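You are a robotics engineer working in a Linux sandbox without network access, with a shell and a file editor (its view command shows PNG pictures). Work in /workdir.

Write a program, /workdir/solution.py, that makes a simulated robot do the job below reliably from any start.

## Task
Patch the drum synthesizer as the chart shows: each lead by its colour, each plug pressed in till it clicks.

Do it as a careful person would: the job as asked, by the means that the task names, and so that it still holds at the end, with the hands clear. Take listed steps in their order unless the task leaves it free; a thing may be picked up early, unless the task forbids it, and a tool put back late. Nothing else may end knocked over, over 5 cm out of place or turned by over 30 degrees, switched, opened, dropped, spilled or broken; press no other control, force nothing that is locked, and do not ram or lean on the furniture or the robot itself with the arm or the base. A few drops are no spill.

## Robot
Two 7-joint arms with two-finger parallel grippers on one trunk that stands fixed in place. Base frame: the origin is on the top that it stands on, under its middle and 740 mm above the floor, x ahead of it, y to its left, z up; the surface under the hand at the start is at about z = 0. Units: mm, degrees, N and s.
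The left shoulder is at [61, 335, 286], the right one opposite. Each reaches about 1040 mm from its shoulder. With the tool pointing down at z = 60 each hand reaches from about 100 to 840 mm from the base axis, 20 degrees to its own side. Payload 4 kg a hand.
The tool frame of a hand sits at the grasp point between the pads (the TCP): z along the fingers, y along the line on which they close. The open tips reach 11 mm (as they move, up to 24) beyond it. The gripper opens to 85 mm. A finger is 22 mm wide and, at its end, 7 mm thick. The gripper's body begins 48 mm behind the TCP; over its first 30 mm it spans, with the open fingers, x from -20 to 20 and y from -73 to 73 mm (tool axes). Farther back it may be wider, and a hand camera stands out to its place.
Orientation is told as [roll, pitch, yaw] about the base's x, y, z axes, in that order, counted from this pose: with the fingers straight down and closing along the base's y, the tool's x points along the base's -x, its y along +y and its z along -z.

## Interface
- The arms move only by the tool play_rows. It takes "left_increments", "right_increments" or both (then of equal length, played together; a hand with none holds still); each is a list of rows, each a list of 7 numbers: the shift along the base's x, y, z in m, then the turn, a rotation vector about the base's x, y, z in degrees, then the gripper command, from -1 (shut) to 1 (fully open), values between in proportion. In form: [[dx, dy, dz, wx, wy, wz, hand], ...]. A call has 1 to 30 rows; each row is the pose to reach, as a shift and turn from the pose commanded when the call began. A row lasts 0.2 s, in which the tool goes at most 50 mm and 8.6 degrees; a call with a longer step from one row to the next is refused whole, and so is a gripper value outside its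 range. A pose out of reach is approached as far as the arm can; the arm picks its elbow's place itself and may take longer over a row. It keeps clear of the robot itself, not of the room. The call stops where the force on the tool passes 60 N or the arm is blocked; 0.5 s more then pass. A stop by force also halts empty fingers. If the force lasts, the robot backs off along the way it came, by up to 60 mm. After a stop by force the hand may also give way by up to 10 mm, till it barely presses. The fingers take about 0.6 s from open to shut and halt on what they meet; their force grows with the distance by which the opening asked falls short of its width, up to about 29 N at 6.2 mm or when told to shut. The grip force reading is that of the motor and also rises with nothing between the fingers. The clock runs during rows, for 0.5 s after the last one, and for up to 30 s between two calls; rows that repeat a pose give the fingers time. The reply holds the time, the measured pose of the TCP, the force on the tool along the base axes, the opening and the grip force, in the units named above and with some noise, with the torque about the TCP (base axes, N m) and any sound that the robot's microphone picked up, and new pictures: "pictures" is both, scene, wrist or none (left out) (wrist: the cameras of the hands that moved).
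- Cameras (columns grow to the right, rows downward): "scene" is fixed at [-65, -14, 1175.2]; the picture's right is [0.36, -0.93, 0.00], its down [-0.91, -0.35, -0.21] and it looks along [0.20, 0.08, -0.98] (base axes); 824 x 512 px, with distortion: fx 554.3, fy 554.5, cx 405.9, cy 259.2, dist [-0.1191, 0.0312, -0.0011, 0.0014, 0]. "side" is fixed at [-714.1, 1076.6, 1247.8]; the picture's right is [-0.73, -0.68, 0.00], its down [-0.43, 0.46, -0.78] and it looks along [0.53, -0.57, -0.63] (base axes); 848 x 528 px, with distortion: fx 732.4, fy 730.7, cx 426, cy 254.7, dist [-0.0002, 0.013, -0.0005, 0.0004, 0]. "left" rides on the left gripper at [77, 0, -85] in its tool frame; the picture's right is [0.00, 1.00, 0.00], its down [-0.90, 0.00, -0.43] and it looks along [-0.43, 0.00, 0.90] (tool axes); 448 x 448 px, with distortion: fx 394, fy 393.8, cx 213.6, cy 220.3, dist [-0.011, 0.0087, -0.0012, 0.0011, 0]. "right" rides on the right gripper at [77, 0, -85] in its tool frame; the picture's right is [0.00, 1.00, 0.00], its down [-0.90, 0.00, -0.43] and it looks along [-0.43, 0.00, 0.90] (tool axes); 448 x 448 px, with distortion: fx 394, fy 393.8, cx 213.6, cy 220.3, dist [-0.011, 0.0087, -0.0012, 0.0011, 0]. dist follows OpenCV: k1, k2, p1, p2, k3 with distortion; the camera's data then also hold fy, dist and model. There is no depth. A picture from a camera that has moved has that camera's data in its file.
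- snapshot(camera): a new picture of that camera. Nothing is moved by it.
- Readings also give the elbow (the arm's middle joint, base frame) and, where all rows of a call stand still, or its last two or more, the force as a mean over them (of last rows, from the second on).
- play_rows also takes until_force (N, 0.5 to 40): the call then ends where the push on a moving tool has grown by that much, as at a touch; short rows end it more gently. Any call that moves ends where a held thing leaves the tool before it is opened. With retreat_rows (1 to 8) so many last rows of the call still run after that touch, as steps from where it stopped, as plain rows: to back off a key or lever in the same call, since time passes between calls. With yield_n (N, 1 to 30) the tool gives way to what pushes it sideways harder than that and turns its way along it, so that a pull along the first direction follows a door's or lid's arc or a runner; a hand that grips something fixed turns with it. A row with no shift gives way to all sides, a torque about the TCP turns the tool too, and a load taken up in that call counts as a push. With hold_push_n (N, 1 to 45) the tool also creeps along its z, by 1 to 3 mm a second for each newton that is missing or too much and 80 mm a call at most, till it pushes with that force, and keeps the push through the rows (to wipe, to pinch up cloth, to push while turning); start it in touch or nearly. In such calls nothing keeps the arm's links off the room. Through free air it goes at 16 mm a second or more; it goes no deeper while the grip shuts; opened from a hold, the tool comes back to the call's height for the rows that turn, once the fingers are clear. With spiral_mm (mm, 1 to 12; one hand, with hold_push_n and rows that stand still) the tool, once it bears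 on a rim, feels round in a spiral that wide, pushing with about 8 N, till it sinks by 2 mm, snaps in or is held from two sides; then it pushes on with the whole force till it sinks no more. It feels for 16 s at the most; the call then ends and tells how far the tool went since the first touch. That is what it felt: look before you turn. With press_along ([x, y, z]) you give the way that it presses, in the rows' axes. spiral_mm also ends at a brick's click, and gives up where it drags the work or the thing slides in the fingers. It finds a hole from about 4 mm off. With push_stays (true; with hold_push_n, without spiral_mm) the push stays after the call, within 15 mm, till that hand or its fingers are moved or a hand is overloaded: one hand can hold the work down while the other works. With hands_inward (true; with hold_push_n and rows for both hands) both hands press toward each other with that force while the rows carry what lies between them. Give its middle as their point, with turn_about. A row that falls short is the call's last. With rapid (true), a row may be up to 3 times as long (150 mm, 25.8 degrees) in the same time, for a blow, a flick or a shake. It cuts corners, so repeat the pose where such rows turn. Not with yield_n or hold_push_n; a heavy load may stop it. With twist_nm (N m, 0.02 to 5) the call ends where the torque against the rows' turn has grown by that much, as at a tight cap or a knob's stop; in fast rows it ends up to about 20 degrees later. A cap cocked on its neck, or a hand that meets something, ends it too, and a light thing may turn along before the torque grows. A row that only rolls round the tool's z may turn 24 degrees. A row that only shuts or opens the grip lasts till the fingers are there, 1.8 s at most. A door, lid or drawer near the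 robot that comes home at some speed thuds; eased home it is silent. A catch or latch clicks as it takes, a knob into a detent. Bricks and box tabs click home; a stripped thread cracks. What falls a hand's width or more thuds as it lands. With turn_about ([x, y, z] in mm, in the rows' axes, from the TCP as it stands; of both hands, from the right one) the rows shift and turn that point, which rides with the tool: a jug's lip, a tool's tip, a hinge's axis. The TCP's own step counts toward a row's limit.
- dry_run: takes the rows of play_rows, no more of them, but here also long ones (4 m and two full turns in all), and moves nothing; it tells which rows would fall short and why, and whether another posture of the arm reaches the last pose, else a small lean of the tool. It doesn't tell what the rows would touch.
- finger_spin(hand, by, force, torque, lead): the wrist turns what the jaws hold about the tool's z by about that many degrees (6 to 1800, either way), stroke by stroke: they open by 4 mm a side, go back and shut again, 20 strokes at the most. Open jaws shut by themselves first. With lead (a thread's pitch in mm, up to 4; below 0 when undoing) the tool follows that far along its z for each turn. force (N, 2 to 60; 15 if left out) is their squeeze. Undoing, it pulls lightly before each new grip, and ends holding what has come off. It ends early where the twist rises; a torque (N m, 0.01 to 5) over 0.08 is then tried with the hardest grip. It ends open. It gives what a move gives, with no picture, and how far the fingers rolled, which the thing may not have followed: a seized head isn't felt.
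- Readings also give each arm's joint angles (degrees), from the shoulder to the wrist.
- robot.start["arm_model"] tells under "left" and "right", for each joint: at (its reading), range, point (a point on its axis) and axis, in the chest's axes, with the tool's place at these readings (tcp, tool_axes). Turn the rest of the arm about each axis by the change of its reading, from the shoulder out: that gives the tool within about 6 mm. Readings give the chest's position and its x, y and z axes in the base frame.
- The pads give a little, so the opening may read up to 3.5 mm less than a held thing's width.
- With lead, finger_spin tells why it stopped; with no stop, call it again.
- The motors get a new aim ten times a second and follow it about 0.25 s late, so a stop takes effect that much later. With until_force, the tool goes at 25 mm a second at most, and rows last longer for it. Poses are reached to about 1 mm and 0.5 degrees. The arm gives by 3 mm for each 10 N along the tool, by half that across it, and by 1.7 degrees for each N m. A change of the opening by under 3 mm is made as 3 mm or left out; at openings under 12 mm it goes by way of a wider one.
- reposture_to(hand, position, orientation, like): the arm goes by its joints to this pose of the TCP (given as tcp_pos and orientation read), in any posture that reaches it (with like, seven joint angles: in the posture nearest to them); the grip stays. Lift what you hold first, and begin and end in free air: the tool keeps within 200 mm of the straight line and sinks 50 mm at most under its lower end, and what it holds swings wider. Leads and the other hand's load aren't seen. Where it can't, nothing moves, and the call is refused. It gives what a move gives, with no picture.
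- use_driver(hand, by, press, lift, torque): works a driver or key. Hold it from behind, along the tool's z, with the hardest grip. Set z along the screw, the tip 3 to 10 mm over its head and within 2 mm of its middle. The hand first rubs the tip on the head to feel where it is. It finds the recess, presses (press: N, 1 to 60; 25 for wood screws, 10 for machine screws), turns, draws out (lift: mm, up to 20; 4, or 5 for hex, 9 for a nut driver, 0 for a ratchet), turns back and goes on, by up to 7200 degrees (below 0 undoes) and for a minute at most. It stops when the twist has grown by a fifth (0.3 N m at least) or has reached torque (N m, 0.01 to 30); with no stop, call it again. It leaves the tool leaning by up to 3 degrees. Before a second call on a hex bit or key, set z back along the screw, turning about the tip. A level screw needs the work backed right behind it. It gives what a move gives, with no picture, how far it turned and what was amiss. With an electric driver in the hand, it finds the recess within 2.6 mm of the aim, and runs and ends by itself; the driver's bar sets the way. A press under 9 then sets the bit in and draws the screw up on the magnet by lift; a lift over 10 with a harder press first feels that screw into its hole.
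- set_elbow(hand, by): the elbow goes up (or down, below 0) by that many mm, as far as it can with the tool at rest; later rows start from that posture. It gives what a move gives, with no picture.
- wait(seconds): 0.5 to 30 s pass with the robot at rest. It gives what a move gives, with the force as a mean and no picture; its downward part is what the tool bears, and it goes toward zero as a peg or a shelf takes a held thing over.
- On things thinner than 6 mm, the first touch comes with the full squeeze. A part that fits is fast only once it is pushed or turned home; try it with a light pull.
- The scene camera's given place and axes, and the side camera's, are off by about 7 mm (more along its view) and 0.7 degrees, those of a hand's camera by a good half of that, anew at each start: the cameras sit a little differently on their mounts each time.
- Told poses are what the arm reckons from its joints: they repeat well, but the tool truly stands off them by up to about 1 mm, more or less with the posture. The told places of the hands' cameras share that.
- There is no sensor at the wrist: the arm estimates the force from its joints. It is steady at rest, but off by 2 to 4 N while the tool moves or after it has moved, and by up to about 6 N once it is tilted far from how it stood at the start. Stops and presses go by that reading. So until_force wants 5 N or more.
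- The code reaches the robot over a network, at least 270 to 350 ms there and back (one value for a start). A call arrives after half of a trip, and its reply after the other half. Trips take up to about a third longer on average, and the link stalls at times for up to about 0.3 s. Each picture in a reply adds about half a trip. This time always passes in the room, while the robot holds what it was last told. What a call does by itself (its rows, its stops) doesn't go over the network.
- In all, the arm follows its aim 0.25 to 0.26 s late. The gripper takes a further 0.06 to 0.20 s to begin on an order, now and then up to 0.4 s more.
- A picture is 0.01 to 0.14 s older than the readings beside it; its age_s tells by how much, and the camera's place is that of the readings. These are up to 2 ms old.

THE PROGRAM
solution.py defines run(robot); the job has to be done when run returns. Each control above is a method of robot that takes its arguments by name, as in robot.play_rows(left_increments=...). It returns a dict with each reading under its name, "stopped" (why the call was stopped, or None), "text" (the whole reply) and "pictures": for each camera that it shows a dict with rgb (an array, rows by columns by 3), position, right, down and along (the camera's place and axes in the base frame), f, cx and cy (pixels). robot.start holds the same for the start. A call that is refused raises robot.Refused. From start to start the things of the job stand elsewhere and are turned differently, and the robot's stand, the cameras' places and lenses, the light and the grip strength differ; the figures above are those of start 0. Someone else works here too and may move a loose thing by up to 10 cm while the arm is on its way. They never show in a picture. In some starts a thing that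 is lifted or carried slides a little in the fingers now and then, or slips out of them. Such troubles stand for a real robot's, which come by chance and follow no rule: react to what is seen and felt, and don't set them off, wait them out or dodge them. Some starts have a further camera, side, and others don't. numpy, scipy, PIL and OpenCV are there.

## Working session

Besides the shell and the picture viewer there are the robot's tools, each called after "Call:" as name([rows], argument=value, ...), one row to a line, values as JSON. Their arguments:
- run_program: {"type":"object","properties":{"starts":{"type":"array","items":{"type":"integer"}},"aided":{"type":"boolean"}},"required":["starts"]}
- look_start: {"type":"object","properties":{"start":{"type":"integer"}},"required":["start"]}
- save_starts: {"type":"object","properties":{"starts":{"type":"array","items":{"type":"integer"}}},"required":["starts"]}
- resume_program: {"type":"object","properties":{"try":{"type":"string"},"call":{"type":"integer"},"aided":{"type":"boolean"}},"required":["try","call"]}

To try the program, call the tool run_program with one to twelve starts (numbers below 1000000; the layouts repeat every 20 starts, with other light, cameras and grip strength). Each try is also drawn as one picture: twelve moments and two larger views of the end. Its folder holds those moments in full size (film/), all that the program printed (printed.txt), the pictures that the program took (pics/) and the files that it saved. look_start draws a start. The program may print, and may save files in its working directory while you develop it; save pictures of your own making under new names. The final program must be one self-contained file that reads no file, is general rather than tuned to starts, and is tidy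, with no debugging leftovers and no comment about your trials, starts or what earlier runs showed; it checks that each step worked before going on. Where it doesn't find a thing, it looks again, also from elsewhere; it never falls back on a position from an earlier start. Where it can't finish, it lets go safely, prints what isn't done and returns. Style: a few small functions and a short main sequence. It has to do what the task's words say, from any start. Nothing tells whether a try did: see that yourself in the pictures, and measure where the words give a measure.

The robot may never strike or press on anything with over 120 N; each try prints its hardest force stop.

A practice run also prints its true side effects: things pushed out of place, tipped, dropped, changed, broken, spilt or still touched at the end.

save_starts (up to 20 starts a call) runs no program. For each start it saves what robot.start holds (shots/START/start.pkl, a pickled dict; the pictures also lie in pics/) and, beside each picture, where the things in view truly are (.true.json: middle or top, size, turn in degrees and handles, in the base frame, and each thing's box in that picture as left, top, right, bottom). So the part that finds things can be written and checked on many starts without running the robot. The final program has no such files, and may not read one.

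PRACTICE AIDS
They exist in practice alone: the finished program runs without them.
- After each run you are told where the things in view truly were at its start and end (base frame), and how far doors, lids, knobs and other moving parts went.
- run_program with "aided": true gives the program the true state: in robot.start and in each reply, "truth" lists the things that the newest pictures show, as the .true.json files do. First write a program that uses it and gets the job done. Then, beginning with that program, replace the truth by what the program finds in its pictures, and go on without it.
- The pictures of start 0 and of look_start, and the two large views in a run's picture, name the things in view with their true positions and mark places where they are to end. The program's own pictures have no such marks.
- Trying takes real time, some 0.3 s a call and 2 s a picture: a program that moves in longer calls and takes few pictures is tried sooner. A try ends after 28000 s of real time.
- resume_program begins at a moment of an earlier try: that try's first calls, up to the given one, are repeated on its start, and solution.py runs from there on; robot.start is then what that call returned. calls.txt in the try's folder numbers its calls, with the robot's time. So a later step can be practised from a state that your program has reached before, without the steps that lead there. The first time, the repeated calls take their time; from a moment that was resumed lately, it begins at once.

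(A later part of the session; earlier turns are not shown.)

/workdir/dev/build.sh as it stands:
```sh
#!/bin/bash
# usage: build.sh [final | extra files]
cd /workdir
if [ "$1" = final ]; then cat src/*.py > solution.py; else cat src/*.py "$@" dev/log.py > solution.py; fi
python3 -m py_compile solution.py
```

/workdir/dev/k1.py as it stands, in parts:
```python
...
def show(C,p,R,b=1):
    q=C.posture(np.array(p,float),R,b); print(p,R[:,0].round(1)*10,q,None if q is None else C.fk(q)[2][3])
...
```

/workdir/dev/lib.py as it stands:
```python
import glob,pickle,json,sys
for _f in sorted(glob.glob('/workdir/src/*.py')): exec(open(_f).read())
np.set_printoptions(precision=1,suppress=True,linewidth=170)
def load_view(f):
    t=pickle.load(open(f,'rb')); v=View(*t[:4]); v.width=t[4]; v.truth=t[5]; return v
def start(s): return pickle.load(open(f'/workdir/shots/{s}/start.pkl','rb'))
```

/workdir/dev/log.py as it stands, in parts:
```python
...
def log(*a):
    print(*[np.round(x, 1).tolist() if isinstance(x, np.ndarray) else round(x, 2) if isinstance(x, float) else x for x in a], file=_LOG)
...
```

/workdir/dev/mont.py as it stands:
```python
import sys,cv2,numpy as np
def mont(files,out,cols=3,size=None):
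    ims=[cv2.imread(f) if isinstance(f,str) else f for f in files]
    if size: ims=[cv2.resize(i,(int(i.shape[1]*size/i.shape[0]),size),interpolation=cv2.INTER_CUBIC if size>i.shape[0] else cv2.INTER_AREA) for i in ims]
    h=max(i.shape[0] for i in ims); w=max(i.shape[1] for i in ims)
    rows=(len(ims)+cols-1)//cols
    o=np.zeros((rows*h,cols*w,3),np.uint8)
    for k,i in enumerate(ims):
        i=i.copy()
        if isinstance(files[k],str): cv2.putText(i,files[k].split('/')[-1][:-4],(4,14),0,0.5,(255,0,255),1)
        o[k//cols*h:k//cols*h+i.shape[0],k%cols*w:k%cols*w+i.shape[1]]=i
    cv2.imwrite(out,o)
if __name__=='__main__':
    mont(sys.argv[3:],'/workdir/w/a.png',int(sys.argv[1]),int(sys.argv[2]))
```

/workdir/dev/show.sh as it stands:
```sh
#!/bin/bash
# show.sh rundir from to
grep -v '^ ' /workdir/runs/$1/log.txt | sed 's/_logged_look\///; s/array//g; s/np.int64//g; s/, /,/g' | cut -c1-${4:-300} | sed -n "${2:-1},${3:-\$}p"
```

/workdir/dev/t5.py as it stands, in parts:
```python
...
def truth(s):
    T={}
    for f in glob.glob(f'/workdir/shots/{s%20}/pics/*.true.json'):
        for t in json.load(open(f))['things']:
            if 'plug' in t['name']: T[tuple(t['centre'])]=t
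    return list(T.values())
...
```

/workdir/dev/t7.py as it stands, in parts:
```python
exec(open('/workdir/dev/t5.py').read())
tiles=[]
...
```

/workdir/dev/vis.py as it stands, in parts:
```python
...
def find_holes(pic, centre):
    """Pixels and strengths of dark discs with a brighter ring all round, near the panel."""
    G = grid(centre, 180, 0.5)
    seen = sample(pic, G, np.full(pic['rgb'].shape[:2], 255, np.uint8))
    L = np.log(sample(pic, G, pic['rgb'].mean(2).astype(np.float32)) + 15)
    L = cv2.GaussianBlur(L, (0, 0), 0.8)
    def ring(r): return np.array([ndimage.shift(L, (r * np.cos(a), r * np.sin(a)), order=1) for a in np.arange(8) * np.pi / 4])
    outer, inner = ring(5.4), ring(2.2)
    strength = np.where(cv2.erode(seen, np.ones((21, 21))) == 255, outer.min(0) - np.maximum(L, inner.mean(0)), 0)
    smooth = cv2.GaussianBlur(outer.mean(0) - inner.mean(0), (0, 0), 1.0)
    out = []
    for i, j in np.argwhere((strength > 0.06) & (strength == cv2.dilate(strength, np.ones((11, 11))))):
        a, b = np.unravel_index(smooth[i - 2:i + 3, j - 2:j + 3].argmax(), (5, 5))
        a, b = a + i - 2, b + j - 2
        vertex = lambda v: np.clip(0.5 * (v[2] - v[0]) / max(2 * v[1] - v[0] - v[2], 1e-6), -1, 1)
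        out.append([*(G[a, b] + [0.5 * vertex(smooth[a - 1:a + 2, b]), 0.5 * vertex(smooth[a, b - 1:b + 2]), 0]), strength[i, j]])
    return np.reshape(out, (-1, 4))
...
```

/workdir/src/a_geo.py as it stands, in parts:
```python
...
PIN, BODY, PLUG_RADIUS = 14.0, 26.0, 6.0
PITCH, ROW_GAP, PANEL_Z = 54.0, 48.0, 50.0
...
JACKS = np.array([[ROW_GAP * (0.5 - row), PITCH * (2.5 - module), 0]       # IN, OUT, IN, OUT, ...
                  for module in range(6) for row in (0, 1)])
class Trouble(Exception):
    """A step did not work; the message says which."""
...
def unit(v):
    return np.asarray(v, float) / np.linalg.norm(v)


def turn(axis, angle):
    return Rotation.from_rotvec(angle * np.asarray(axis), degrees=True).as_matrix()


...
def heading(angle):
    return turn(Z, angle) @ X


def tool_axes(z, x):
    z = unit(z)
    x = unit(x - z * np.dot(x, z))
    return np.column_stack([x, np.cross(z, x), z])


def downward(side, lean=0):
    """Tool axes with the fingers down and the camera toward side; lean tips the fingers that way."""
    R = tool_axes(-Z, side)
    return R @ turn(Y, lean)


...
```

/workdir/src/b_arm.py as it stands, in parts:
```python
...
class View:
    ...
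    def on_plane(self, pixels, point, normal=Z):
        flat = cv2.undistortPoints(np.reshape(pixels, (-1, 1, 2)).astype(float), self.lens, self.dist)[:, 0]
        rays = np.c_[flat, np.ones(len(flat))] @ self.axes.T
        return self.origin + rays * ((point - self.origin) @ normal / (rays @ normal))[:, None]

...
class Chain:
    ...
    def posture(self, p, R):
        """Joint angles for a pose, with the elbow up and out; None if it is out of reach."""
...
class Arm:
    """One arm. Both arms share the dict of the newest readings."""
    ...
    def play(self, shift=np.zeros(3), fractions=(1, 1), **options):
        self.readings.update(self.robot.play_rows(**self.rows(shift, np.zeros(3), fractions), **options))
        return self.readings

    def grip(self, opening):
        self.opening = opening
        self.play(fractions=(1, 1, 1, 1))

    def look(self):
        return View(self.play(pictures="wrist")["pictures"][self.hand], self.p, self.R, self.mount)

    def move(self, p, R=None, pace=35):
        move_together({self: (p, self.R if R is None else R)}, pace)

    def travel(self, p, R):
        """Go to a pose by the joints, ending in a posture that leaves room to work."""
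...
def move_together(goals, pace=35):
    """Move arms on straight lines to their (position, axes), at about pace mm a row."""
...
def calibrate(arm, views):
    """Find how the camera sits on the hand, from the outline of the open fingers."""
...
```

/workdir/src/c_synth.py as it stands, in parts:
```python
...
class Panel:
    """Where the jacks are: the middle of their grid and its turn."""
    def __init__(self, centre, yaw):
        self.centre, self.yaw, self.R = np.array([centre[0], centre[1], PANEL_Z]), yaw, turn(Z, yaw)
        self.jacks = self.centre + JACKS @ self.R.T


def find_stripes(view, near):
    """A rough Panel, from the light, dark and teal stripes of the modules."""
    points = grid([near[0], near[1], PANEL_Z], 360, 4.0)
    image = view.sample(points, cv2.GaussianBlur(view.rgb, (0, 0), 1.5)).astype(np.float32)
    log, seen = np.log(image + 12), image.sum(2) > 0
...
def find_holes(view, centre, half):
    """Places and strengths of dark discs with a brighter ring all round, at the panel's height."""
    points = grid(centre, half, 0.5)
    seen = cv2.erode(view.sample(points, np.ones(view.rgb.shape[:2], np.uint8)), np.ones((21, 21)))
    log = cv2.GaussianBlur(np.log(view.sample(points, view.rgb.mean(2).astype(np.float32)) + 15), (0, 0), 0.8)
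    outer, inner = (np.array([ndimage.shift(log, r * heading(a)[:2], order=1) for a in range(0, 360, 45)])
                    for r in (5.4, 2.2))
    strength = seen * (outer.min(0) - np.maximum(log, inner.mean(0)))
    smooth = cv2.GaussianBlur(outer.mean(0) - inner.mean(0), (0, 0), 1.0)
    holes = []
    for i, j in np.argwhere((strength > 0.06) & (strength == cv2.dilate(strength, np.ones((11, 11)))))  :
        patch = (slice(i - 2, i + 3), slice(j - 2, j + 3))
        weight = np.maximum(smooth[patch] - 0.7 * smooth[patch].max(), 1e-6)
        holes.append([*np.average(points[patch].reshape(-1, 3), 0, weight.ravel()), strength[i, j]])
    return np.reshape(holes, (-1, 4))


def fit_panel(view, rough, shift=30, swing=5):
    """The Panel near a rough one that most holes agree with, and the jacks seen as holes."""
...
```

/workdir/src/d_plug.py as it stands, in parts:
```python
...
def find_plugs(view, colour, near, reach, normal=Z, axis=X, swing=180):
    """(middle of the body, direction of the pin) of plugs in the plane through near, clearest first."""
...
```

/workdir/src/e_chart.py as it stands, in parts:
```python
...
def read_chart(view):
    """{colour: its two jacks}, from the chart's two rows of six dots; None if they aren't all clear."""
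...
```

View /workdir/w/a.png

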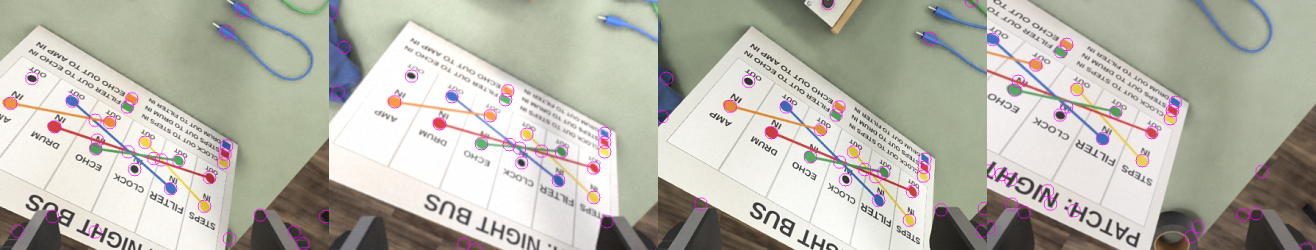

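```bash
cd /workdir
cat > src/f_skill.py <<'E'
# ---------------------------------------------------------------- looking round

PARK = {"left": (np.array([380, 480, 380]), downward(heading(-30))),
        "right": (np.array([540, -380, 450]), downward(X))}
TABLE_VIEWS = [("left", (290, -170, 300), -90, 25), ("left", (360, 430, 330), 0, 0),
               ("right", (450, -100, 350), 0, 10), ("left", (430, 220, 380), 0, 10),
               ("right", (250, 80, 330), 0, 0), ("right", (400, -420, 330), 0, 0)]


class Bench:
    """The two arms, the panel as last seen, and the jacks that hold a plug, with its colour."""

    def __init__(self, robot):
        readings = dict(robot.start)
        self.left, self.right = Arm(robot, "left", readings), Arm(robot, "right", readings)
        self.panel, self.plugged = None, {}


def holds(arm):
    return arm.opening == 0 and arm.width > 2


def ramp(rows):
    return [*np.linspace(1 / rows, 1, rows), 1]


def park(arm):
    """Draw an empty hand back and up, and take it out of the other's way."""
    p, R = PARK[arm.hand]
    if np.linalg.norm(arm.p - p) > 10:
        if arm.opening == 0:
            arm.grip(24)
        if arm.p[2] < 280 or arm.R[2, 2] > -0.5:
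            arm.play(-100 * arm.R[:, 2], ramp(5))
        if arm.p[2] < 280:
            arm.play((300 - arm.p[2]) * Z, ramp(7))
        arm.travel(p, R)


def look_from(bench, hand, p, side, lean):
    arm, other = (bench.left, bench.right) if hand == "left" else (bench.right, bench.left)
    park(other)
    if arm.p[2] < 280:
        park(arm)
    arm.travel(np.array(p, float), downward(heading(side), lean))
    return arm.look()


def wake(arm):
    """Take the arm from its first pose to its parking place, calibrating its camera on the way."""
    views = [arm.look()]
    arm.play((400 - arm.p[2]) * Z, ramp(6))
    views.append(arm.look())
    arm.travel(*PARK[arm.hand])
    calibrate(arm, views + [arm.look()])


def find_chart(bench):
    for x, y in ((460, 250), (460, 340), (440, 160), (460, 430), (380, 250), (520, 280)):
        patch = read_chart(look_from(bench, "left", (x, y, 460), -150, 0))
        if patch:
            return patch
    raise Trouble("the chart could not be read")


def find_panel(bench):
    for p in ((310, 80, 330), (330, 170, 330), (330, -30, 330), (400, 80, 380)):
        view = look_from(bench, "right", p, 0, 0)
        panel, seen = fit_panel(view, find_stripes(view, view.tcp - 70 * X))
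        if len(seen) >= 5:
            return panel
    raise Trouble("the synthesizer was not found")


def lying_plugs(bench, view, colour, near, reach):
    """Plugs of the colour that lie on the table or on the synthesizer."""
    return [(middle, pin) for floor, on_top in ((0, False), (PANEL_Z - 2, True))
            for middle, pin in find_plugs(view, colour, np.r_[near[:2], floor + PLUG_RADIUS], reach)
            if on_top == (bench.panel.gap(middle * [1, 1, 0]) == 0)]


# ---------------------------------------------------------------- picking up

HAND = np.array([[0, 0, 10, 8], [0, 0, -20, 26], [0, 0, -60, 42], [0, 0, -110, 45], [70, 0, -100, 38],  # spheres:
                 [-40, 0, -85, 25], [0, 0, -170, 45], [0, 0, -240, 45], [0, 0, -310, 55]])            # x, y, z, radius


def clearance(bench, p, R):
    """The least gap between a hand and the table, the synthesizer, its plugs and the robot's posts."""
    middles = p + HAND[:, :3] @ R.T
    posts = [(arm.chain.point[1], radius, low) for arm in (bench.left, bench.right)
             for radius, low in ((50, 0), (85, 260))] + [(np.array([10, 0, 900]), 50, 0)]
    posts += [(bench.panel.jacks[jack] + 50 * Z, 6, 0) for jack in bench.plugged]
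    gaps = [middles[:, 2], bench.panel.gap(middles)]
    for top, radius, low in posts:
        gaps.append(np.linalg.norm(middles - np.clip(middles, [*top[:2], low], top), axis=1) - radius)
    return (np.min(gaps, 0) - HAND[:, 3]).min()


def grasp_pose(plug, by_pin, side, lean, roll, twist):
    middle, pin = plug
    R = turn(Z, twist) @ turn(pin, roll) @ downward(side * pin, lean)
    if by_pin:
        p = middle + (BODY / 2 + PIN_GRIP[0]) * pin - 19 * R[:, 2]
    else:
        p = middle - R @ [-7.5 * np.clip(lean / 20, -1, 1), 0, 19]
    return p + max(0, 0.25 * abs(roll) - 0.5) * Z, R


def plan_grasp(bench, plugs):
    """The easiest free grasp: by the pin with the left hand, else by the body with either."""
    options = [(abs(roll) + abs(twist) / 2, bench.left, (True, -1, 0, roll, twist))
               for roll in (0, -8, 8) for twist in (0, -15, 15)]
    options += [(30 + abs(lean) / 2 + abs(roll) + abs(twist) / 2, arm, (False, side, lean, roll, twist))
                for arm in (bench.left, bench.right) for side in (1, -1) for lean in (0, 15, -15, 30, -30, 42)
                for roll in (0, -10, 10) for twist in (0, -30, 30)]
    for _, arm, style in sorted(options, key=lambda option: option[0]):
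        for plug in plugs:
            p, R = grasp_pose(plug, *style)
            poses = (p, p - 45 * R[:, 2], p - 45 * R[:, 2] + 170 * Z)
            if all(clearance(bench, q, R) > 0 and arm.chain.posture(q, R) is not None for q in poses):
                return arm, plug, style
    raise Trouble("no plug of the lead can be reached")


def find_lead(bench, colour):
    for pose in TABLE_VIEWS:
        view = look_from(bench, *pose)
        plugs = lying_plugs(bench, view, colour, view.on_plane([224, 190], 0 * Z)[0], 330)
        if plugs:
            return plugs
    raise Trouble("the lead was not found")


def pick_up(bench, colour):
    """Take a plug by its pin; where that can't be done, move it to where it can."""
    plugs = find_lead(bench, colour)
    plugs = [plugs[k] for k in np.random.permutation(len(plugs))]
    arm, plug, style = plan_grasp(bench, plugs)
    park(bench.right if arm is bench.left else bench.left)
    p, R = grasp_pose(plug, *style)
    arm.opening = 17 if style[0] else 23 + abs(style[-1]) / 4
    arm.travel(p - 45 * R[:, 2] + 170 * Z, R)
    arm.move(p - 45 * R[:, 2])
    seen = [again for again in lying_plugs(bench, arm.look(), colour, plug[0], 16) if again[1] @ plug[1] > 0.9]
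    if not seen:
        raise Trouble("the plug has moved")
    p, R = grasp_pose(seen[0], *style)
    arm.move(p - 15 * R[:, 2], R, pace=15)
    arm.play(p - arm.p, ramp(5), until_force=10)
    if arm.p[2] < p[2] + 3:
        arm.grip(0)
    arm.play(-45 * R[:, 2], ramp(4))
    if not holds(arm):
        raise Trouble("the grasp missed the plug")
    if not style[0]:
        lay_out(arm, p)


def lay_out(arm, taken):
    """Carry the plug to the free strip in front of the synthesizer, and put it down as it lay."""
    spot = np.array([335, 440, 0]) if taken[1] > 150 else np.array([360, -170, 0])
    low = taken[2] if taken[2] < PANEL_Z else taken[2] - PANEL_Z + 2
    arm.move(arm.p + 70 * Z)
    arm.move(spot + arm.p[2] * Z)
    arm.move(spot + (low + 4) * Z, pace=20)
    arm.grip(24)


# ---------------------------------------------------------------- turning a plug upright

PIN_GRIP = np.array([13, 0, 17])        # the front of the plug's body in the left tool's frame
GRIP_LEAN, PIN_TIP = 12, np.array([3.95, 0, 42.6])      # the plug's slant and tip in the right tool's frame
OFFER = turn(Y, -30) @ -Z               # where the pin points as it is handed over
FACE = np.cross(OFFER, Y)               # the side from which the right hand comes
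OFFERING = tool_axes(-Y, -OFFER)
PRESSING = downward(X, -GRIP_LEAN)


def offer_pose(front):
    return front - OFFERING @ PIN_GRIP, OFFERING


def body_grip(front, pin):
    R = tool_axes(pin - np.tan(np.radians(GRIP_LEAN)) * FACE, FACE)
    return front + PIN * pin - R @ PIN_TIP, R


def lift_lead(bench):
    """Lift the lead clear with the left hand and offer the plug."""
    left = bench.left
    park(bench.right)
    if left.R[2, 2] < -0.5:
        left.move(np.r_[left.p[:2], max(left.p[2], 200)])
        high = np.array([390, np.clip(left.p[1], -150, 400), 390])
        left.move(high)
        if left.R[:, 0] @ Y > -0.7:
            left.travel(high, downward(-Y))
    else:
        left.move(np.r_[max(left.p[0], 350), left.p[1], 390])
    left.move(*offer_pose(np.array([395, -40, 400])))
    bench.right.move(np.array([490, -180, 480]), downward(X, 18))


def hand_over(bench, colour):
    """The right hand takes the offered plug by its body, and the left hand lets go of the pin."""
    left, right = bench.left, bench.right
    front = left.p + left.R @ PIN_GRIP
    p, R = body_grip(front, OFFER)
    if right.opening == 0:
        right.grip(32)
    right.opening = 32
    right.move(np.r_[right.p[:2], max(right.p[2], p[2] + 70)])
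    right.move(p - 45 * R[:, 2] + 75 * FACE, R)
    seen = find_plugs(right.look(), colour, front - BODY / 2 * OFFER, 20, FACE, OFFER, 50)
    if not seen:
        raise Trouble("the offered plug was not seen")
    middle, pin = seen[0]
    p, R = body_grip(middle + BODY / 2 * pin, unit(pin + OFFER))
    right.move(p - 25 * R[:, 2] + 30 * FACE, R)
    right.move(p, R, pace=12)
    right.grip(0)
    if not 10 < right.width < 14:
        right.grip(32)
        right.move(p - 25 * R[:, 2] + 30 * FACE)
        raise Trouble("the right hand missed the plug's body")
    left.grip(24)
    left.move(left.p + 45 * Y)
    left.move(left.p + 70 * Y)


def crossing(origins, points):
    """The point nearest to the lines from the origins through the points."""
    across = [np.eye(3) - np.outer(unit(b - a), unit(b - a)) for a, b in zip(origins, points)]
    return np.linalg.solve(sum(across), sum(M @ a for M, a in zip(across, origins)))


def hanging_front(views, colour, near, reach):
    """Where the body of a hanging plug ends, from views of the left hand."""
    for reach in (reach, 20):
        fronts = []
        for view in views:
            seen = find_plugs(view, colour, near, reach, Y, -Z, 20)
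            if not seen:
                raise Trouble("the hanging plug was not seen")
            fronts.append(seen[0][0] + BODY / 2 * seen[0][1])
        front = crossing([view.origin for view in views], fronts) if len(views) > 1 else fronts[0]
        near = front + BODY / 2 * Z
    return front


def catch_other_end(bench, colour):
    """Let the lead hang from the right hand, and take the pin of its lower plug with the left."""
    left, right, R = bench.left, bench.right, tool_axes(-Y, Z)
    if left.opening == 0:
        left.grip(24)
    left.move(np.r_[left.p[0], max(left.p[1], right.p[1] + 130), left.p[2]])
    right.move(np.r_[right.p[:2], max(right.p[2], 400)])
    right.move(np.array([410, -40, 515]), downward(X, 18))
    near, views = right.p + [-38, 0, -313], []
    left.opening = 50
    for side in (30, -30):
        left.move(near + [side, 130, -10], R)
        views.append(left.look())
    front = hanging_front(views, colour, near, 80)
    left.opening, views = 34, []
    for side in (-18, 18):
        left.move(front - R @ PIN_GRIP + [side, 50, 0])
        views.append(left.look())
    front = hanging_front(views, colour, front + BODY / 2 * Z, 25)
    left.move(front - R @ PIN_GRIP + 35 * Y)
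    left.move(front - R @ PIN_GRIP, pace=12)
    left.grip(0)
    if not 2 < left.width < 5:
        left.grip(34)
        raise Trouble("the left hand missed the hanging pin")
    move_together({left: (left.p + 130 * Z, R), right: (left.p + [10, -130, 200], PRESSING)})


# ---------------------------------------------------------------- plugging in

def above(jack, height):
    """The right hand's pose with the pin's tip that high over a jack."""
    return jack + height * Z - PRESSING @ PIN_TIP, PRESSING


def beside(jack, height):
    """The left hand's pose as it holds the other end of the lead near a jack."""
    return offer_pose(np.array([max(jack[0] + 100, 300), jack[1] + 120, jack[2] + height]))


def bring_over(bench, jack):
    """Carry the lead in both hands to over the jack, looking where the synthesizer is now."""
    left, right = bench.left, bench.right
    move_together({left: beside(bench.panel.jacks[jack], 280), right: above(bench.panel.jacks[jack] + 70 * X, 250)})
    view = right.look()
    panel, seen = fit_panel(view, find_stripes(view, view.tcp - 70 * X))
    if len(seen) >= 4:
        bench.panel = panel
    move_together({left: beside(bench.panel.jacks[jack], 270), right: above(bench.panel.jacks[jack], 230)})
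    move_together({left: beside(bench.panel.jacks[jack], 150), right: above(bench.panel.jacks[jack], 110)})


def plug_in(bench, colour, jack):
    right = bench.right
    right.move(*above(bench.panel.jacks[jack], 90))
    right.move(*above(bench.panel.jacks[jack], 45))
    panel, seen = fit_panel(right.look(), bench.panel, 8, 2)
    if len(seen) < 2:
        raise Trouble("the jacks are not where they were")
    hole = panel.jacks[jack]
    right.move(*above(hole, 12), pace=10)
    right.move(*above(hole, 4), pace=4)
    right.look()
    reply = right.play(fractions=[1] * 10, hold_push_n=30, press_along=[0, 0, -1], spiral_mm=3)
    log('SEAT', colour, jack, len(seen), panel.jacks[jack] - bench.panel.jacks[jack], right.p + right.R @ PIN_TIP - hole, reply.get('heard'))
    if reply.get("heard") != "snap" and 'heard: snap' not in reply['text']:
        right.play(40 * Z, ramp(5))
        raise Trouble("the plug did not click")
    bench.plugged[jack] = colour
    right.grip(26)
    right.play(40 * Z + 15 * X, ramp(5))
    right.look()
    right.play(100 * Z + 30 * X, ramp(5))


def pull_out(bench, jack):
    raise Trouble("no pull out yet")


E
cat > src/g_main.py <<'E'
# ---------------------------------------------------------------- the job

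def next_step(bench, colour, jacks):
    """Do what the lead needs next, going by what the hands hold."""
    left, right = bench.left, bench.right
    empty = [jack for jack in sorted(jacks, reverse=True) if jack not in bench.plugged]
    if holds(right) and len(empty) == 1:
        park(left)
        plug_in(bench, colour, empty[0])
    elif holds(right) and holds(left):
        bring_over(bench, empty[0])
        plug_in(bench, colour, empty[0])
    elif holds(right):
        catch_other_end(bench, colour)
    elif holds(left):
        if len(empty) == 2:
            lift_lead(bench)
        hand_over(bench, colour)
    elif len(empty) == 1:
        pull_out(bench, next(jack for jack in jacks if jack in bench.plugged))
    else:
        pick_up(bench, colour)


def patch_lead(bench, colour, jacks):
    troubles = 0
    while troubles < 3 and any(jack not in bench.plugged for jack in jacks):
        try:
            next_step(bench, colour, jacks)
        except (Trouble, bench.left.robot.Refused) as trouble:
            log('TROUBLE', colour, trouble)
            side(bench)
            troubles += 1
    if troubles == 3: raise Trouble(colour)


def side(bench):
    robot = bench.left.robot
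    for cam in ('scene', 'side'):
        if cam in robot.start['pictures']:
            cv2.imwrite('%s%03d.png' % (cam, robot.n), robot.snapshot(camera=cam)['pictures'][cam]['rgb'][:, :, ::-1])


def run(robot):
    bench = Bench(robot)
    wake(bench.left)
    wake(bench.right)
    patch = find_chart(bench)
    bench.panel = find_panel(bench)
    for colour, jacks in patch.items():
        patch_lead(bench, colour, jacks)
        look_from(bench, "right", bench.panel.centre + [150, 0, 260], 0, -10)
    park(bench.right)
    park(bench.left)
E
python3 - <<'E'
s=open('src/c_synth.py').read()
s=s.replace('''        self.jacks = self.centre + JACKS @ self.R.T
''','''        self.jacks = self.centre + JACKS @ self.R.T

    def gap(self, points):
        """The distance of points from the synthesizer's case."""
        local = (points - self.centre) @ self.R
        return np.linalg.norm(local - np.clip(local, [-54, -173, -PANEL_Z], [98, 173, -2]), axis=-1)
''').replace("np.ones((11, 11)))))  :","np.ones((11, 11))))):")
open('src/c_synth.py','w').write(s)
E
dev/build.sh; cat > dev/t8.py <<'E'
exec(open('/workdir/dev/t5.py').read())
import time
class R: pass
for s in range(20):
    r=R(); r.start=start(s); b=Bench(r); b.panel=Panel([210,3000],0); out=[]
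    for col in HUES:
        T=[t for t in truth(s) if t['name'].startswith(col)]
        if len(T)<2: continue
        a=unit(np.subtract(T[0]['centre'],T[1]['centre'])); d=np.cross(Z,a); d*=-np.sign(d[1]*T[0]['centre'][1])
        t0=time.time()
        try: arm,pl,st=plan_grasp(b,[(np.array(t['centre'])-2*d,d) for t in T]); out.append('%s:%s%s%.0fs'%(col[0],arm.hand[0],'' if st==(True,-1,0,0,0) else [int(x) for x in st],time.time()-t0))
        except Trouble: out.append(col+' FAIL')
    print(s,*out)
E
python3 dev/t8.py
```

```text
0 y:l0s r:l0s b:l[1, -1, 0, -8, 0]0s g:r[0, -1, 30, 0, 0]0s o:l0s
1 y:l0s r:l0s b:l[1, -1, 0, -8, 0]0s g:r[0, -1, 15, 0, 0]0s o:l0s
2 y:l0s r:l0s b:l[1, -1, 0, -8, 0]0s g:l[0, -1, -30, 0, 0]0s o:l0s
3 y:l0s r:l0s b:l[1, -1, 0, -8, 0]0s g:r[0, -1, 15, -10, 0]0s o:l0s
4 y:l0s r:l0s b:r[0, -1, 0, 0, 0]0s o:l0s
5 y:l0s r:l0s b:l[1, -1, 0, -8, 0]0s g:l[0, -1, -30, 0, 0]0s o:l0s
6 y:l0s r:l0s b:l[1, -1, 0, -8, 0]0s g:r[0, -1, 15, 0, 0]0s o:l0s
7 y:l0s r:l0s b:l[1, -1, 0, -8, 0]0s g:r[0, 1, 0, 0, 0]0s o:l0s
8 y:l0s r:l0s b:r[0, -1, 0, 0, 0]0s g:r[0, 1, -15, 0, 0]0s o:l0s
9 y:l0s r:l0s b:l[1, -1, 0, -8, 0]0s g:r[0, 1, -15, 0, 0]0s o:l0s
10 y:l0s r:l0s b:l[1, -1, 0, -8, 0]0s g:r[0, -1, 0, -10, 0]0s o:l0s
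11 y:l0s r:l0s b:l[1, -1, 0, -8, 0]0s g:r[0, -1, 15, 0, 0]0s o:l0s
12 y:l0s r:l0s b:l[0, 1, 15, 0, 0]0s g:r[0, -1, 15, 0, 0]0s o:l0s
13 y:l0s r:l0s b:r[0, -1, 15, 0, 0]0s g:r[0, -1, 15, -10, 0]0s o:l0s
14 y:l0s r:l0s b:l[1, -1, 0, -8, 0]0s g:r[0, -1, 15, -10, 0]0s o:l0s
15 y:l0s r:l0s b:r[0, 1, -15, 0, 0]0s g:r[0, -1, 15, -10, 0]0s o:l0s
16 y:l0s r:l0s b:l[1, -1, 0, -8, 0]0s g:r[0, -1, 0, 0, 0]0s o:l0s
17 y:l0s r:l0s b:r[0, -1, 15, 0, 0]0s g:r[0, 1, -15, 0, 0]0s o:l0s
18 y:l0s r:l0s b:l[1, -1, 0, -8, 15]0s g:r[0, -1, 0, 0, 0]0s o:l0s
19 y:l0s r:l0s b:l[1, -1, 0, -8, 0]0s g:r[0, 1, -15, 0, 0]0s o:l0s
```

```bash
cd /workdir && python3 - <<'E'
s=open('src/f_skill.py').read()
a=s.index("def plan_grasp"); b=s.index("def find_lead")
s=s[:a]+'''def plan_grasp(bench, plugs):
    """The plug and the style of the easiest free grasp: by the pin if that can be done, else by the body."""
    styles = [(True, -1, 0, roll, twist) for roll in (0, -8, 8) for twist in (0, -15, 15)]
    styles += [(False, side, lean, roll, twist) for side in (1, -1) for lean in (0, 15, -15, 30, -30, 42)
               for roll in (0, -10, 10) for twist in (0, -30, 30)]
    for style in sorted(styles, key=lambda s: 60 * (not s[0]) + abs(s[2]) + 2 * abs(s[3]) + abs(s[4])):
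        for plug in plugs:
            p, R = grasp_pose(plug, *style)
            poses = (p, p - 45 * R[:, 2], p - 45 * R[:, 2] + 130 * Z)
            if all(clearance(bench, q, R) > 0 and bench.left.chain.posture(q, R) is not None for q in poses):
                return plug, style
    raise Trouble("no plug of the lead can be reached")


'''+s[b:]
s=s.replace('''    arm, plug, style = plan_grasp(bench, plugs)
    park(bench.right if arm is bench.left else bench.left)
''','''    arm, (plug, style) = bench.left, plan_grasp(bench, plugs)
    log('GRASP', plug[0], plug[1], style)
    park(bench.right)
''').replace("+ 170 * Z, R)","+ 130 * Z, R)").replace('''    if not style[0]:
        lay_out(arm, p)
''','').replace('''"""Take a plug by its pin; where that can't be done, move it to where it can."""''','''"""Take a plug of the lead in the left hand."""''')
a=s.index("def lay_out"); b=s.index("# ---------------------------------------------------------------- turning")
s=s[:a]+'''def lay_out(arm):
    """Put a plug that is held by its body down where its pin can be reached."""
    spot = np.array([335, 440, 0]) if arm.p[1] > 150 else np.array([360, -170, 0])
    try:
        arm.move(arm.p + 70 * Z)
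        arm.move(spot + 130 * Z, downward(arm.R[:, 0]))
    finally:
        arm.play((38 - arm.p[2]) * Z, ramp(8), until_force=10)
        arm.grip(26)


'''+s[b:]
open('src/f_skill.py','w').write(s)
s=open('src/g_main.py').read()
s=s.replace('''    elif holds(left):
''','''    elif holds(left) and left.width > 5:
        lay_out(left)
    elif holds(left):
''')
open('src/g_main.py','w').write(s)
s=open('dev/t8.py').read()
s=s.replace("arm,pl,st=","pl,st=").replace("arm.hand[0]","''").replace("%.0fs","%.0s")
s=s.replace("for col in HUES:","for col in ('blue','green'):")
open('dev/t8.py','w').write(s)
E
python3 dev/t8.py | paste - - ; dev/build.sh
```

```text
0 b:[1, -1, 0, -8, 0] g:[0, 1, 42, -10, 0]	1 b:[1, -1, 0, -8, 0] g:[0, 1, 42, -10, 0]
2 b:[1, -1, 0, -8, 0] g:[0, -1, -30, 0, 0]	3 b:[1, -1, 0, -8, 0] g:[0, 1, 30, -10, 0]
4 b:[0, 1, 0, -10, 0]	5 b:[1, -1, 0, -8, 0] g:[0, -1, -30, 0, 0]
6 b:[1, -1, 0, -8, 0] g:[0, 1, 30, 0, 0]	7 b:[1, -1, 0, -8, 0] g:[0, -1, 42, 0, 0]
8 b:[0, 1, 15, 0, 0] g:[0, -1, 42, 0, 0]	9 b:[1, -1, 0, -8, 0] g:[0, 1, 30, -10, 0]
10 b:[1, -1, 0, -8, 0] g:[0, 1, 30, 0, -30]	11 b:[1, -1, 0, -8, 0] g:[0, 1, 42, -10, 0]
12 b:[0, 1, 15, 0, 0] g:[0, 1, 30, -10, 0]	13 b:[0, 1, 0, -10, 0] g:[0, 1, 30, 0, -30]
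14 b:[1, -1, 0, -8, 0] g:[0, 1, 30, 0, -30]	15 b:[0, 1, 0, -10, 0] g:[0, 1, 30, -10, 0]
16 b:[1, -1, 0, -8, 0] g:[0, 1, 30, 0, -30]	17 b:[0, 1, 0, -10, 0] g:[0, -1, 42, 0, 0]
18 b:[1, -1, 0, -8, 15] g:[0, 1, 30, 0, -30]	19 b:[1, -1, 0, -8, 0] g:[0, 1, 30, -10, 0]
```

Call:
run_program(starts=[1,0], aided=true)

```text
start 1: the program ran to its end; ended at 976 s after 429 calls; force stops 0; side effects: none; picture: runs/010_start1/film.png
truly, at the start (base frame, mm): yellow patch lead middle [323.0, -310.0, 3.0]; yellow patch plug middle [303.0, -207.0, 6.0], turned 9.0 degrees; yellow patch plug middle [343.0, -207.0, 6.0], turned 2.0 degrees; red patch lead middle [187.0, -309.0, 3.0]; red patch plug middle [167.0, -206.0, 6.0], turned 8.0 degrees; red patch plug middle [207.0, -206.0, 6.0], turned 2.0 degrees; blue patch lead middle [243.0, 447.0, 3.0]; blue patch plug middle [267.0, 345.0, 6.0], turned -171.0 degrees; blue patch plug middle [227.0, 343.0, 6.0], turned -176.0 degrees; green patch lead middle [157.0, 453.0, 3.0]; green patch plug middle [185.0, 353.0, 6.0], turned -168.0 degrees; green patch plug middle [146.0, 349.0, 6.0], turned -173.0 degrees; orange patch lead middle [255.0, -310.0, 3.0]; orange patch plug middle [235.0, -207.0, 6.0], turned 8.0 degrees; orange patch plug middle [275.0, -207.0, 6.0], turned 2.0 degrees; patch chart middle [510.0, 294.0, 133.0], turned -89.0 degrees
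truly, at the end (base frame, mm): yellow patch lead middle [136.0, 120.0, 78.0]; yellow patch plug middle [174.0, 59.0, 61.0], turned -88.0 degrees; yellow patch plug middle [194.0, 175.0, 61.0], turned 7.0 degrees; red patch lead middle [163.0, 46.0, 108.0]; red patch plug middle [248.0, -34.0, 61.0], turned -89.0 degrees; red patch plug middle [147.0, 163.0, 61.0], turned 8.0 degrees; blue patch lead middle [160.0, 39.0, 97.0]; blue patch plug middle [202.0, -46.0, 61.0], turned -101.0 degrees; blue patch plug middle [207.0, 123.0, 64.0], turned 18.0 degrees; green patch lead middle [151.0, 42.0, 113.0]; green patch plug middle [234.0, 18.0, 61.0], turned -90.0 degrees; green patch plug middle [161.0, 111.0, 61.0], turned 15.0 degrees; orange patch lead middle [257.0, -311.0, 3.0]; orange patch plug middle [260.0, -213.0, 6.0], turned 144.0 degrees; orange patch plug middle [280.0, -207.0, 6.0], turned 4.0 degrees; drum synthesizer middle [230.0, 45.0, 32.0], turned -75.0 degrees
EXC       ~~~~^^^^^^^^^^^^^^^
  File "solution.py", line 777, in run
    patch_lead(bench, colour, jacks)
    ~~~~~~~~~~^^^^^^^^^^^^^^^^^^^^^^
  File "solution.py", line 760, in patch_lead
    if troubles == 3: raise Trouble(colour)
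                      ^^^^^^^^^^^^^^^^^^^^^
<run_path>.Trouble: orange

start 0: the program ran to its end; ended at 716 s after 334 calls; force stops 0; side effects: none; picture: runs/010_start0/film.png
truly, at the start (base frame, mm): yellow patch lead middle [351.0, -323.0, 3.0]; yellow patch plug middle [308.0, -228.0, 6.0], turned 21.0 degrees; yellow patch plug middle [347.0, -219.0, 6.0], turned 16.0 degrees; red patch lead middle [186.0, -303.0, 3.0]; red patch plug middle [164.0, -200.0, 6.0], turned 10.0 degrees; red patch plug middle [204.0, -199.0, 6.0], turned 4.0 degrees; blue patch lead middle [259.0, 496.0, 3.0]; blue patch plug middle [280.0, 393.0, 6.0], turned -172.0 degrees; blue patch plug middle [240.0, 393.0, 6.0], turned -177.0 degrees; green patch lead middle [163.0, 448.0, 3.0]; green patch plug middle [185.0, 346.0, 6.0], turned -172.0 degrees; green patch plug middle [145.0, 345.0, 6.0], turned -177.0 degrees; orange patch lead middle [256.0, -309.0, 3.0]; orange patch plug middle [232.0, -207.0, 6.0], turned 10.0 degrees; orange patch plug middle [272.0, -205.0, 6.0], turned 4.0 degrees; patch chart middle [528.0, 327.0, 133.0], turned -91.0 degrees
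truly, at the end (base frame, mm): yellow patch lead middle [164.0, 93.0, 81.0]; yellow patch plug middle [202.0, 180.0, 61.0], turned -13.0 degrees; yellow patch plug middle [176.0, 65.0, 61.0], turned -88.0 degrees; red patch lead middle [167.0, 53.0, 114.0]; red patch plug middle [244.0, -31.0, 61.0], turned -90.0 degrees; red patch plug middle [154.0, 171.0, 61.0], turned 13.0 degrees; blue patch lead middle [160.0, 43.0, 113.0]; blue patch plug middle [197.0, -41.0, 61.0], turned -98.0 degrees; blue patch plug middle [212.0, 128.0, 61.0], turned 15.0 degrees; green patch lead middle [163.0, 448.0, 3.0]; green patch plug middle [185.0, 346.0, 6.0], turned -172.0 degrees; green patch plug middle [145.0, 345.0, 6.0], turned -177.0 degrees; orange patch lead middle [256.0, -309.0, 3.0]; orange patch plug middle [233.0, -207.0, 6.0], turned 173.0 degrees; orange patch plug middle [273.0, -205.0, 6.0], turned 8.0 degrees; grey brush tray middle [515.0, -365.0, 11.0], turned -90.0 degrees
EXC        ~~~~^^^^^^^^^^^^^^^
  File "solution.py", line 777, in run
    patch_lead(bench, colour, jacks)
    ~~~~~~~~~~^^^^^^^^^^^^^^^^^^^^^^
  File "solution.py", line 760, in patch_lead
    if troubles == 3: raise Trouble(colour)
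                      ^^^^^^^^^^^^^^^^^^^^^
<run_path>.Trouble: green
```

```bash
cd /workdir
for r in 010_start1 010_start0; do echo $r; dev/show.sh $r | grep -E -B1 '^TROUBLE|^REFUSED' | cut -c1-260;  dev/show.sh $r | grep -E '^(SEAT|GRASP)'; done
```

```text
010_start1
112 t251 hand_over/look r p[436.2,-40.7,507.6] F[1,-1,0] w31.6 q[19,20,-46,53,31,102,-53]
TROUBLE red the offered plug was not seen
--
281 t629 pick_up/look l p[508.9,254.5,68.8] F[-1,0,1] w16.4 q[-6,40,-24,102,23,42,-131]
TROUBLE green the plug has moved
--
401 t914 patch_lead/next_step/pick_up l p[267.1,-190.4,80.6] F[0,1,-1] w16.8 q[53,50,-29,78,26,58,20]
TROUBLE orange the grasp missed the plug
--
414 t944 patch_lead/next_step/pick_up l p[266.0,-190.4,80.1] F[0,0,0] w16.8 q[53,50,-29,79,26,57,20]
TROUBLE orange the grasp missed the plug
--
427 t975 patch_lead/next_step/pick_up l p[266.6,-190.1,80.4] F[0,1,-1] w16.8 q[53,50,-28,79,26,57,20]
TROUBLE orange the grasp missed the plug
GRASP [303.2,-209.4,6.0] [0.0,1.0,0.0] (True,-1,0,0,0)
SEAT yellow 5 7 [0.3,0.5,0.0] [-0.2,-0.1,-14.4] snap
SEAT yellow 0 3 [1.0,0.4,0.0] [0.1,-0.2,-14.5] snap
GRASP [166.9,-208.9,6.0] [0.0,1.0,0.0] (True,-1,0,0,0)
SEAT red 8 6 [-0.5,0.6,0.0] [0.2,0.2,-15.0] snap
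SEAT red 1 3 [0.3,1.3,0.0] [0.5,-0.4,-13.4] snap
GRASP [267.4,347.4,6.0] [0.0,-1.0,0.0] (True,-1,0,-8,0)
SEAT blue 9 4 [0.0,0.6,0.0] [-0.3,0.3,-14.5] snap
SEAT blue 2 2 [0.7,0.8,0.0] [0.5,-0.1,-11.0] snap
GRASP [503.5,279.7,6.0] [0.2,-1.0,0.0] (True,-1,0,0,0)
GRASP [187.0,358.0,6.0] [0.1,-1.0,0.0] (False,1,30,0,-30)
GRASP [340.8,445.2,6.0] [-0.4,-0.9,0.0] (True,-1,0,0,0)
SEAT green 6 4 [-0.3,0.5,0.0] [0.1,0.2,-13.2] snap
SEAT green 3 2 [0.7,1.0,0.0] [0.2,-0.3,-14.4] snap
GRASP [260.0,-216.8,6.0] [0.3,1.0,0.0] (True,-1,0,0,0)
GRASP [260.1,-216.5,6.0] [0.3,1.0,0.0] (True,-1,0,0,0)
GRASP [259.7,-216.2,6.0] [0.3,1.0,0.0] (True,-1,0,0,0)
010_start0
32 t83 hand_over/look r p[435.9,-40.4,506.0] F[0,3,-1] w31.4 q[18,20,-48,54,31,101,-54]
TROUBLE yellow the offered plug was not seen
--
58 t122 catch_other_end/look l p[392.6,-13.7,183.4] F[-2,-1,2] w34.0 q[-42,105,-78,124,10,6,99]
TROUBLE yellow the hanging plug was not seen
--
296 t614 look_from/look r p[400.0,-419.8,329.9] F[0,5,2] w25.5 q[-58,11,-51,95,8,79,6]
TROUBLE green the lead was not found
--
314 t665 look_from/look r p[400.2,-419.8,330.1] F[-1,3,0] w25.5 q[-58,11,-50,94,8,79,6]
TROUBLE green the lead was not found
--
332 t715 look_from/look r p[400.1,-420.0,329.9] F[0,2,1] w25.5 q[-57,10,-50,95,8,79,6]
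TROUBLE green the lead was not found
GRASP [347.3,-221.1,6.0] [-0.2,1.0,0.0] (True,-1,0,0,0)
SEAT yellow 5 6 [0.3,-0.2,0.0] [0.7,-0.3,-13.3] snap
SEAT yellow 0 2 [0.2,0.1,0.0] [-0.5,-0.4,-13.2] snap
GRASP [163.8,-203.1,6.0] [-0.0,1.0,0.0] (True,-1,0,0,0)
SEAT red 8 5 [0.4,-0.7,0.0] [0.3,0.1,-14.6] snap
SEAT red 1 2 [-0.3,-1.3,0.0] [0.4,0.7,-16.4] snap
GRASP [280.2,395.1,6.0] [0.0,-1.0,0.0] (True,-1,0,-8,0)
SEAT blue 9 4 [0.8,-0.3,0.0] [0.4,-0.1,-13.8] snap
SEAT blue 2 2 [0.6,-0.3,0.0] [-0.7,0.0,-16.3] snap
```

```bash
cd /workdir/runs/010_start1; ls | grep -v '^v' | tr '\n' ' '; cd ../010_start0; ls | grep -v '^v' | tr '\n' ' '
```

```text
calls.txt film film.png log.txt pics printed.txt scene112.png scene281.png scene401.png scene414.png scene427.png side113.png side282.png side402.png side415.png side428.png solution.py calls.txt film film.png log.txt pics printed.txt scene032.png scene058.png scene296.png scene314.png scene332.png side033.png side059.png side297.png side315.png side333.png solution.py 
```

```bash
cd /workdir && dev/show.sh 010_start1 | grep -B5 -A6 'SEAT blue 2' | cut -c1-170; dev/show.sh 010_start1 | sed -n '/^39[5-9] /p;/^40[01] /p' | cut -c1-170; dev/show.sh 010_start1 | grep 'look_from/look r' | cut -d' ' -f1 | tr '\n' ' ';  dev/show.sh 010_start0 | grep -E '^2[789][0-9] .*look ' | cut -c1-80; ls runs/010_start1/v*.png | sed 's/.*v//; s/.png//' | tr '\n' ' '
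```

```text
255 t542 plug_in/look r p[211.2,122.0,137.2] F[0,-2,1] w12.0 q[38,45,-46,89,22,62,-87]
256 t544 next_step/plug_in/move r p[212.2,122.9,104.2] F[0,0,-2] w12.0 q[39,48,-44,91,23,57,-87]
257 t546 next_step/plug_in/move r p[212.1,122.5,96.8] F[2,-1,-1] w12.0 q[39,48,-44,92,24,56,-87]
258 t547 plug_in/look r p[212.2,122.4,96.8] F[2,-1,-1] w12.0 q[39,48,-44,92,24,56,-87]
259 t566 patch_lead/next_step/plug_in r p[212.7,122.1,81.5] F[4,1,7] w12.0 q[40,48,-40,93,22,52,-86]
SEAT blue 2 2 [0.7,0.8,0.0] [0.5,-0.1,-11.0] snap
260 t568 next_step/plug_in/grip r p[212.7,122.1,81.5] F[2,-1,0] w25.6 q[40,48,-40,93,22,52,-86]
261 t570 patch_lead/next_step/plug_in r p[225.7,120.3,117.6] F[0,-2,-1] w25.6 q[38,46,-42,90,20,59,-82]
262 t571 plug_in/look r p[225.6,120.2,117.4] F[0,-2,-1] w25.6 q[38,46,-42,90,20,59,-82]
263 t574 patch_lead/next_step/plug_in r p[255.5,120.1,217.8] F[0,0,-1] w25.6 q[35,40,-45,78,16,75,-78]
264 t576 look_from/park r p[277.2,119.5,315.3] F[0,-2,0] w25.6 q[36,37,-45,63,13,92,-75]
265 t580 look_from/park/travel r p[540.4,-380.4,450.2] F[0,1,-1] w25.6 q[-23,30,-41,45,20,110,-6]
395 t902 look_from/look l p[290.1,-170.1,300.4] F[0,1,0] w24.1 q[24,28,-52,88,16,50,14]
396 t905 next_step/pick_up/travel l p[267.3,-192.6,199.6] F[-1,0,-1] w24.1 q[52,43,-32,69,22,74,23]
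397 t907 next_step/pick_up/move l p[266.9,-190.9,70.1] F[0,1,0] w16.8 q[53,51,-29,79,27,57,19]
398 t908 pick_up/look l p[267.0,-191.1,70.5] F[0,1,0] w16.8 q[53,51,-29,79,27,57,19]
399 t910 next_step/pick_up/move l p[266.6,-190.4,39.5] F[0,1,-1] w16.8 q[54,54,-27,80,28,53,18]
400 t912 patch_lead/next_step/pick_up l p[267.7,-191.0,35.6] F[0,1,2] w16.8 q[54,54,-27,80,28,52,18] stopped in row 5 (left hand): the force on the tool changed by as muc
401 t914 patch_lead/next_step/pick_up l p[267.1,-190.4,80.6] F[0,1,-1] w16.8 q[53,50,-29,78,26,58,20]
15 95 184 267 275 293 392 271 t541 plug_in/look r p[217.2,127.0,97.1] F[-1,3,2] w11.8 q[38,49,-46,90,25,58
275 t550 plug_in/look r p[232.6,127.1,116.1] F[0,1,1] w25.5 q[37,49,-46,86,23,62
280 t564 look_from/look r p[353.9,42.8,310.3] F[1,4,1] w25.5 q[25,33,-41,69,12,9
283 t574 look_from/look l p[290.4,-170.0,300.1] F[0,-1,0] w24.1 q[24,28,-53,89,1
285 t580 look_from/look l p[360.4,429.8,330.5] F[0,-2,0] w24.1 q[-59,3,-42,100,2
288 t588 look_from/look r p[450.0,-99.8,350.1] F[2,3,-2] w25.5 q[-5,21,-57,83,26
291 t597 look_from/look l p[429.7,220.3,379.7] F[0,0,1] w24.1 q[-28,6,-52,90,10,
294 t608 look_from/look r p[250.3,80.2,330.1] F[1,3,1] w25.5 q[39,24,-41,77,16,8
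296 t614 look_from/look r p[400.0,-419.8,329.9] F[0,5,2] w25.5 q[-58,11,-51,95,8
001 003 005 006 008 010 012 015 018 021 032 043 045 047 049 055 060 063 067 071 083 086 090 095 098 101 112 121 132 134 136 138 144 149 152 156 160 172 175 179 184 187 189 192 204 215 217 219 221 227 232 235 239 243 255 258 262 267 270 272 275 278 281 288 290 293 296 299 312 314 317 329 340 342 344 346 352 357 360 364 368 380 383 387 392 395 398 408 411 421 424 
```

```bash
cd /workdir/runs && python3 ../dev/mont.py 4 330 010_start1/v{112,255,258,262,267,392,398,278}.png 010_start0/v{032,058,285,280}.png
```

```text
(no output)
```

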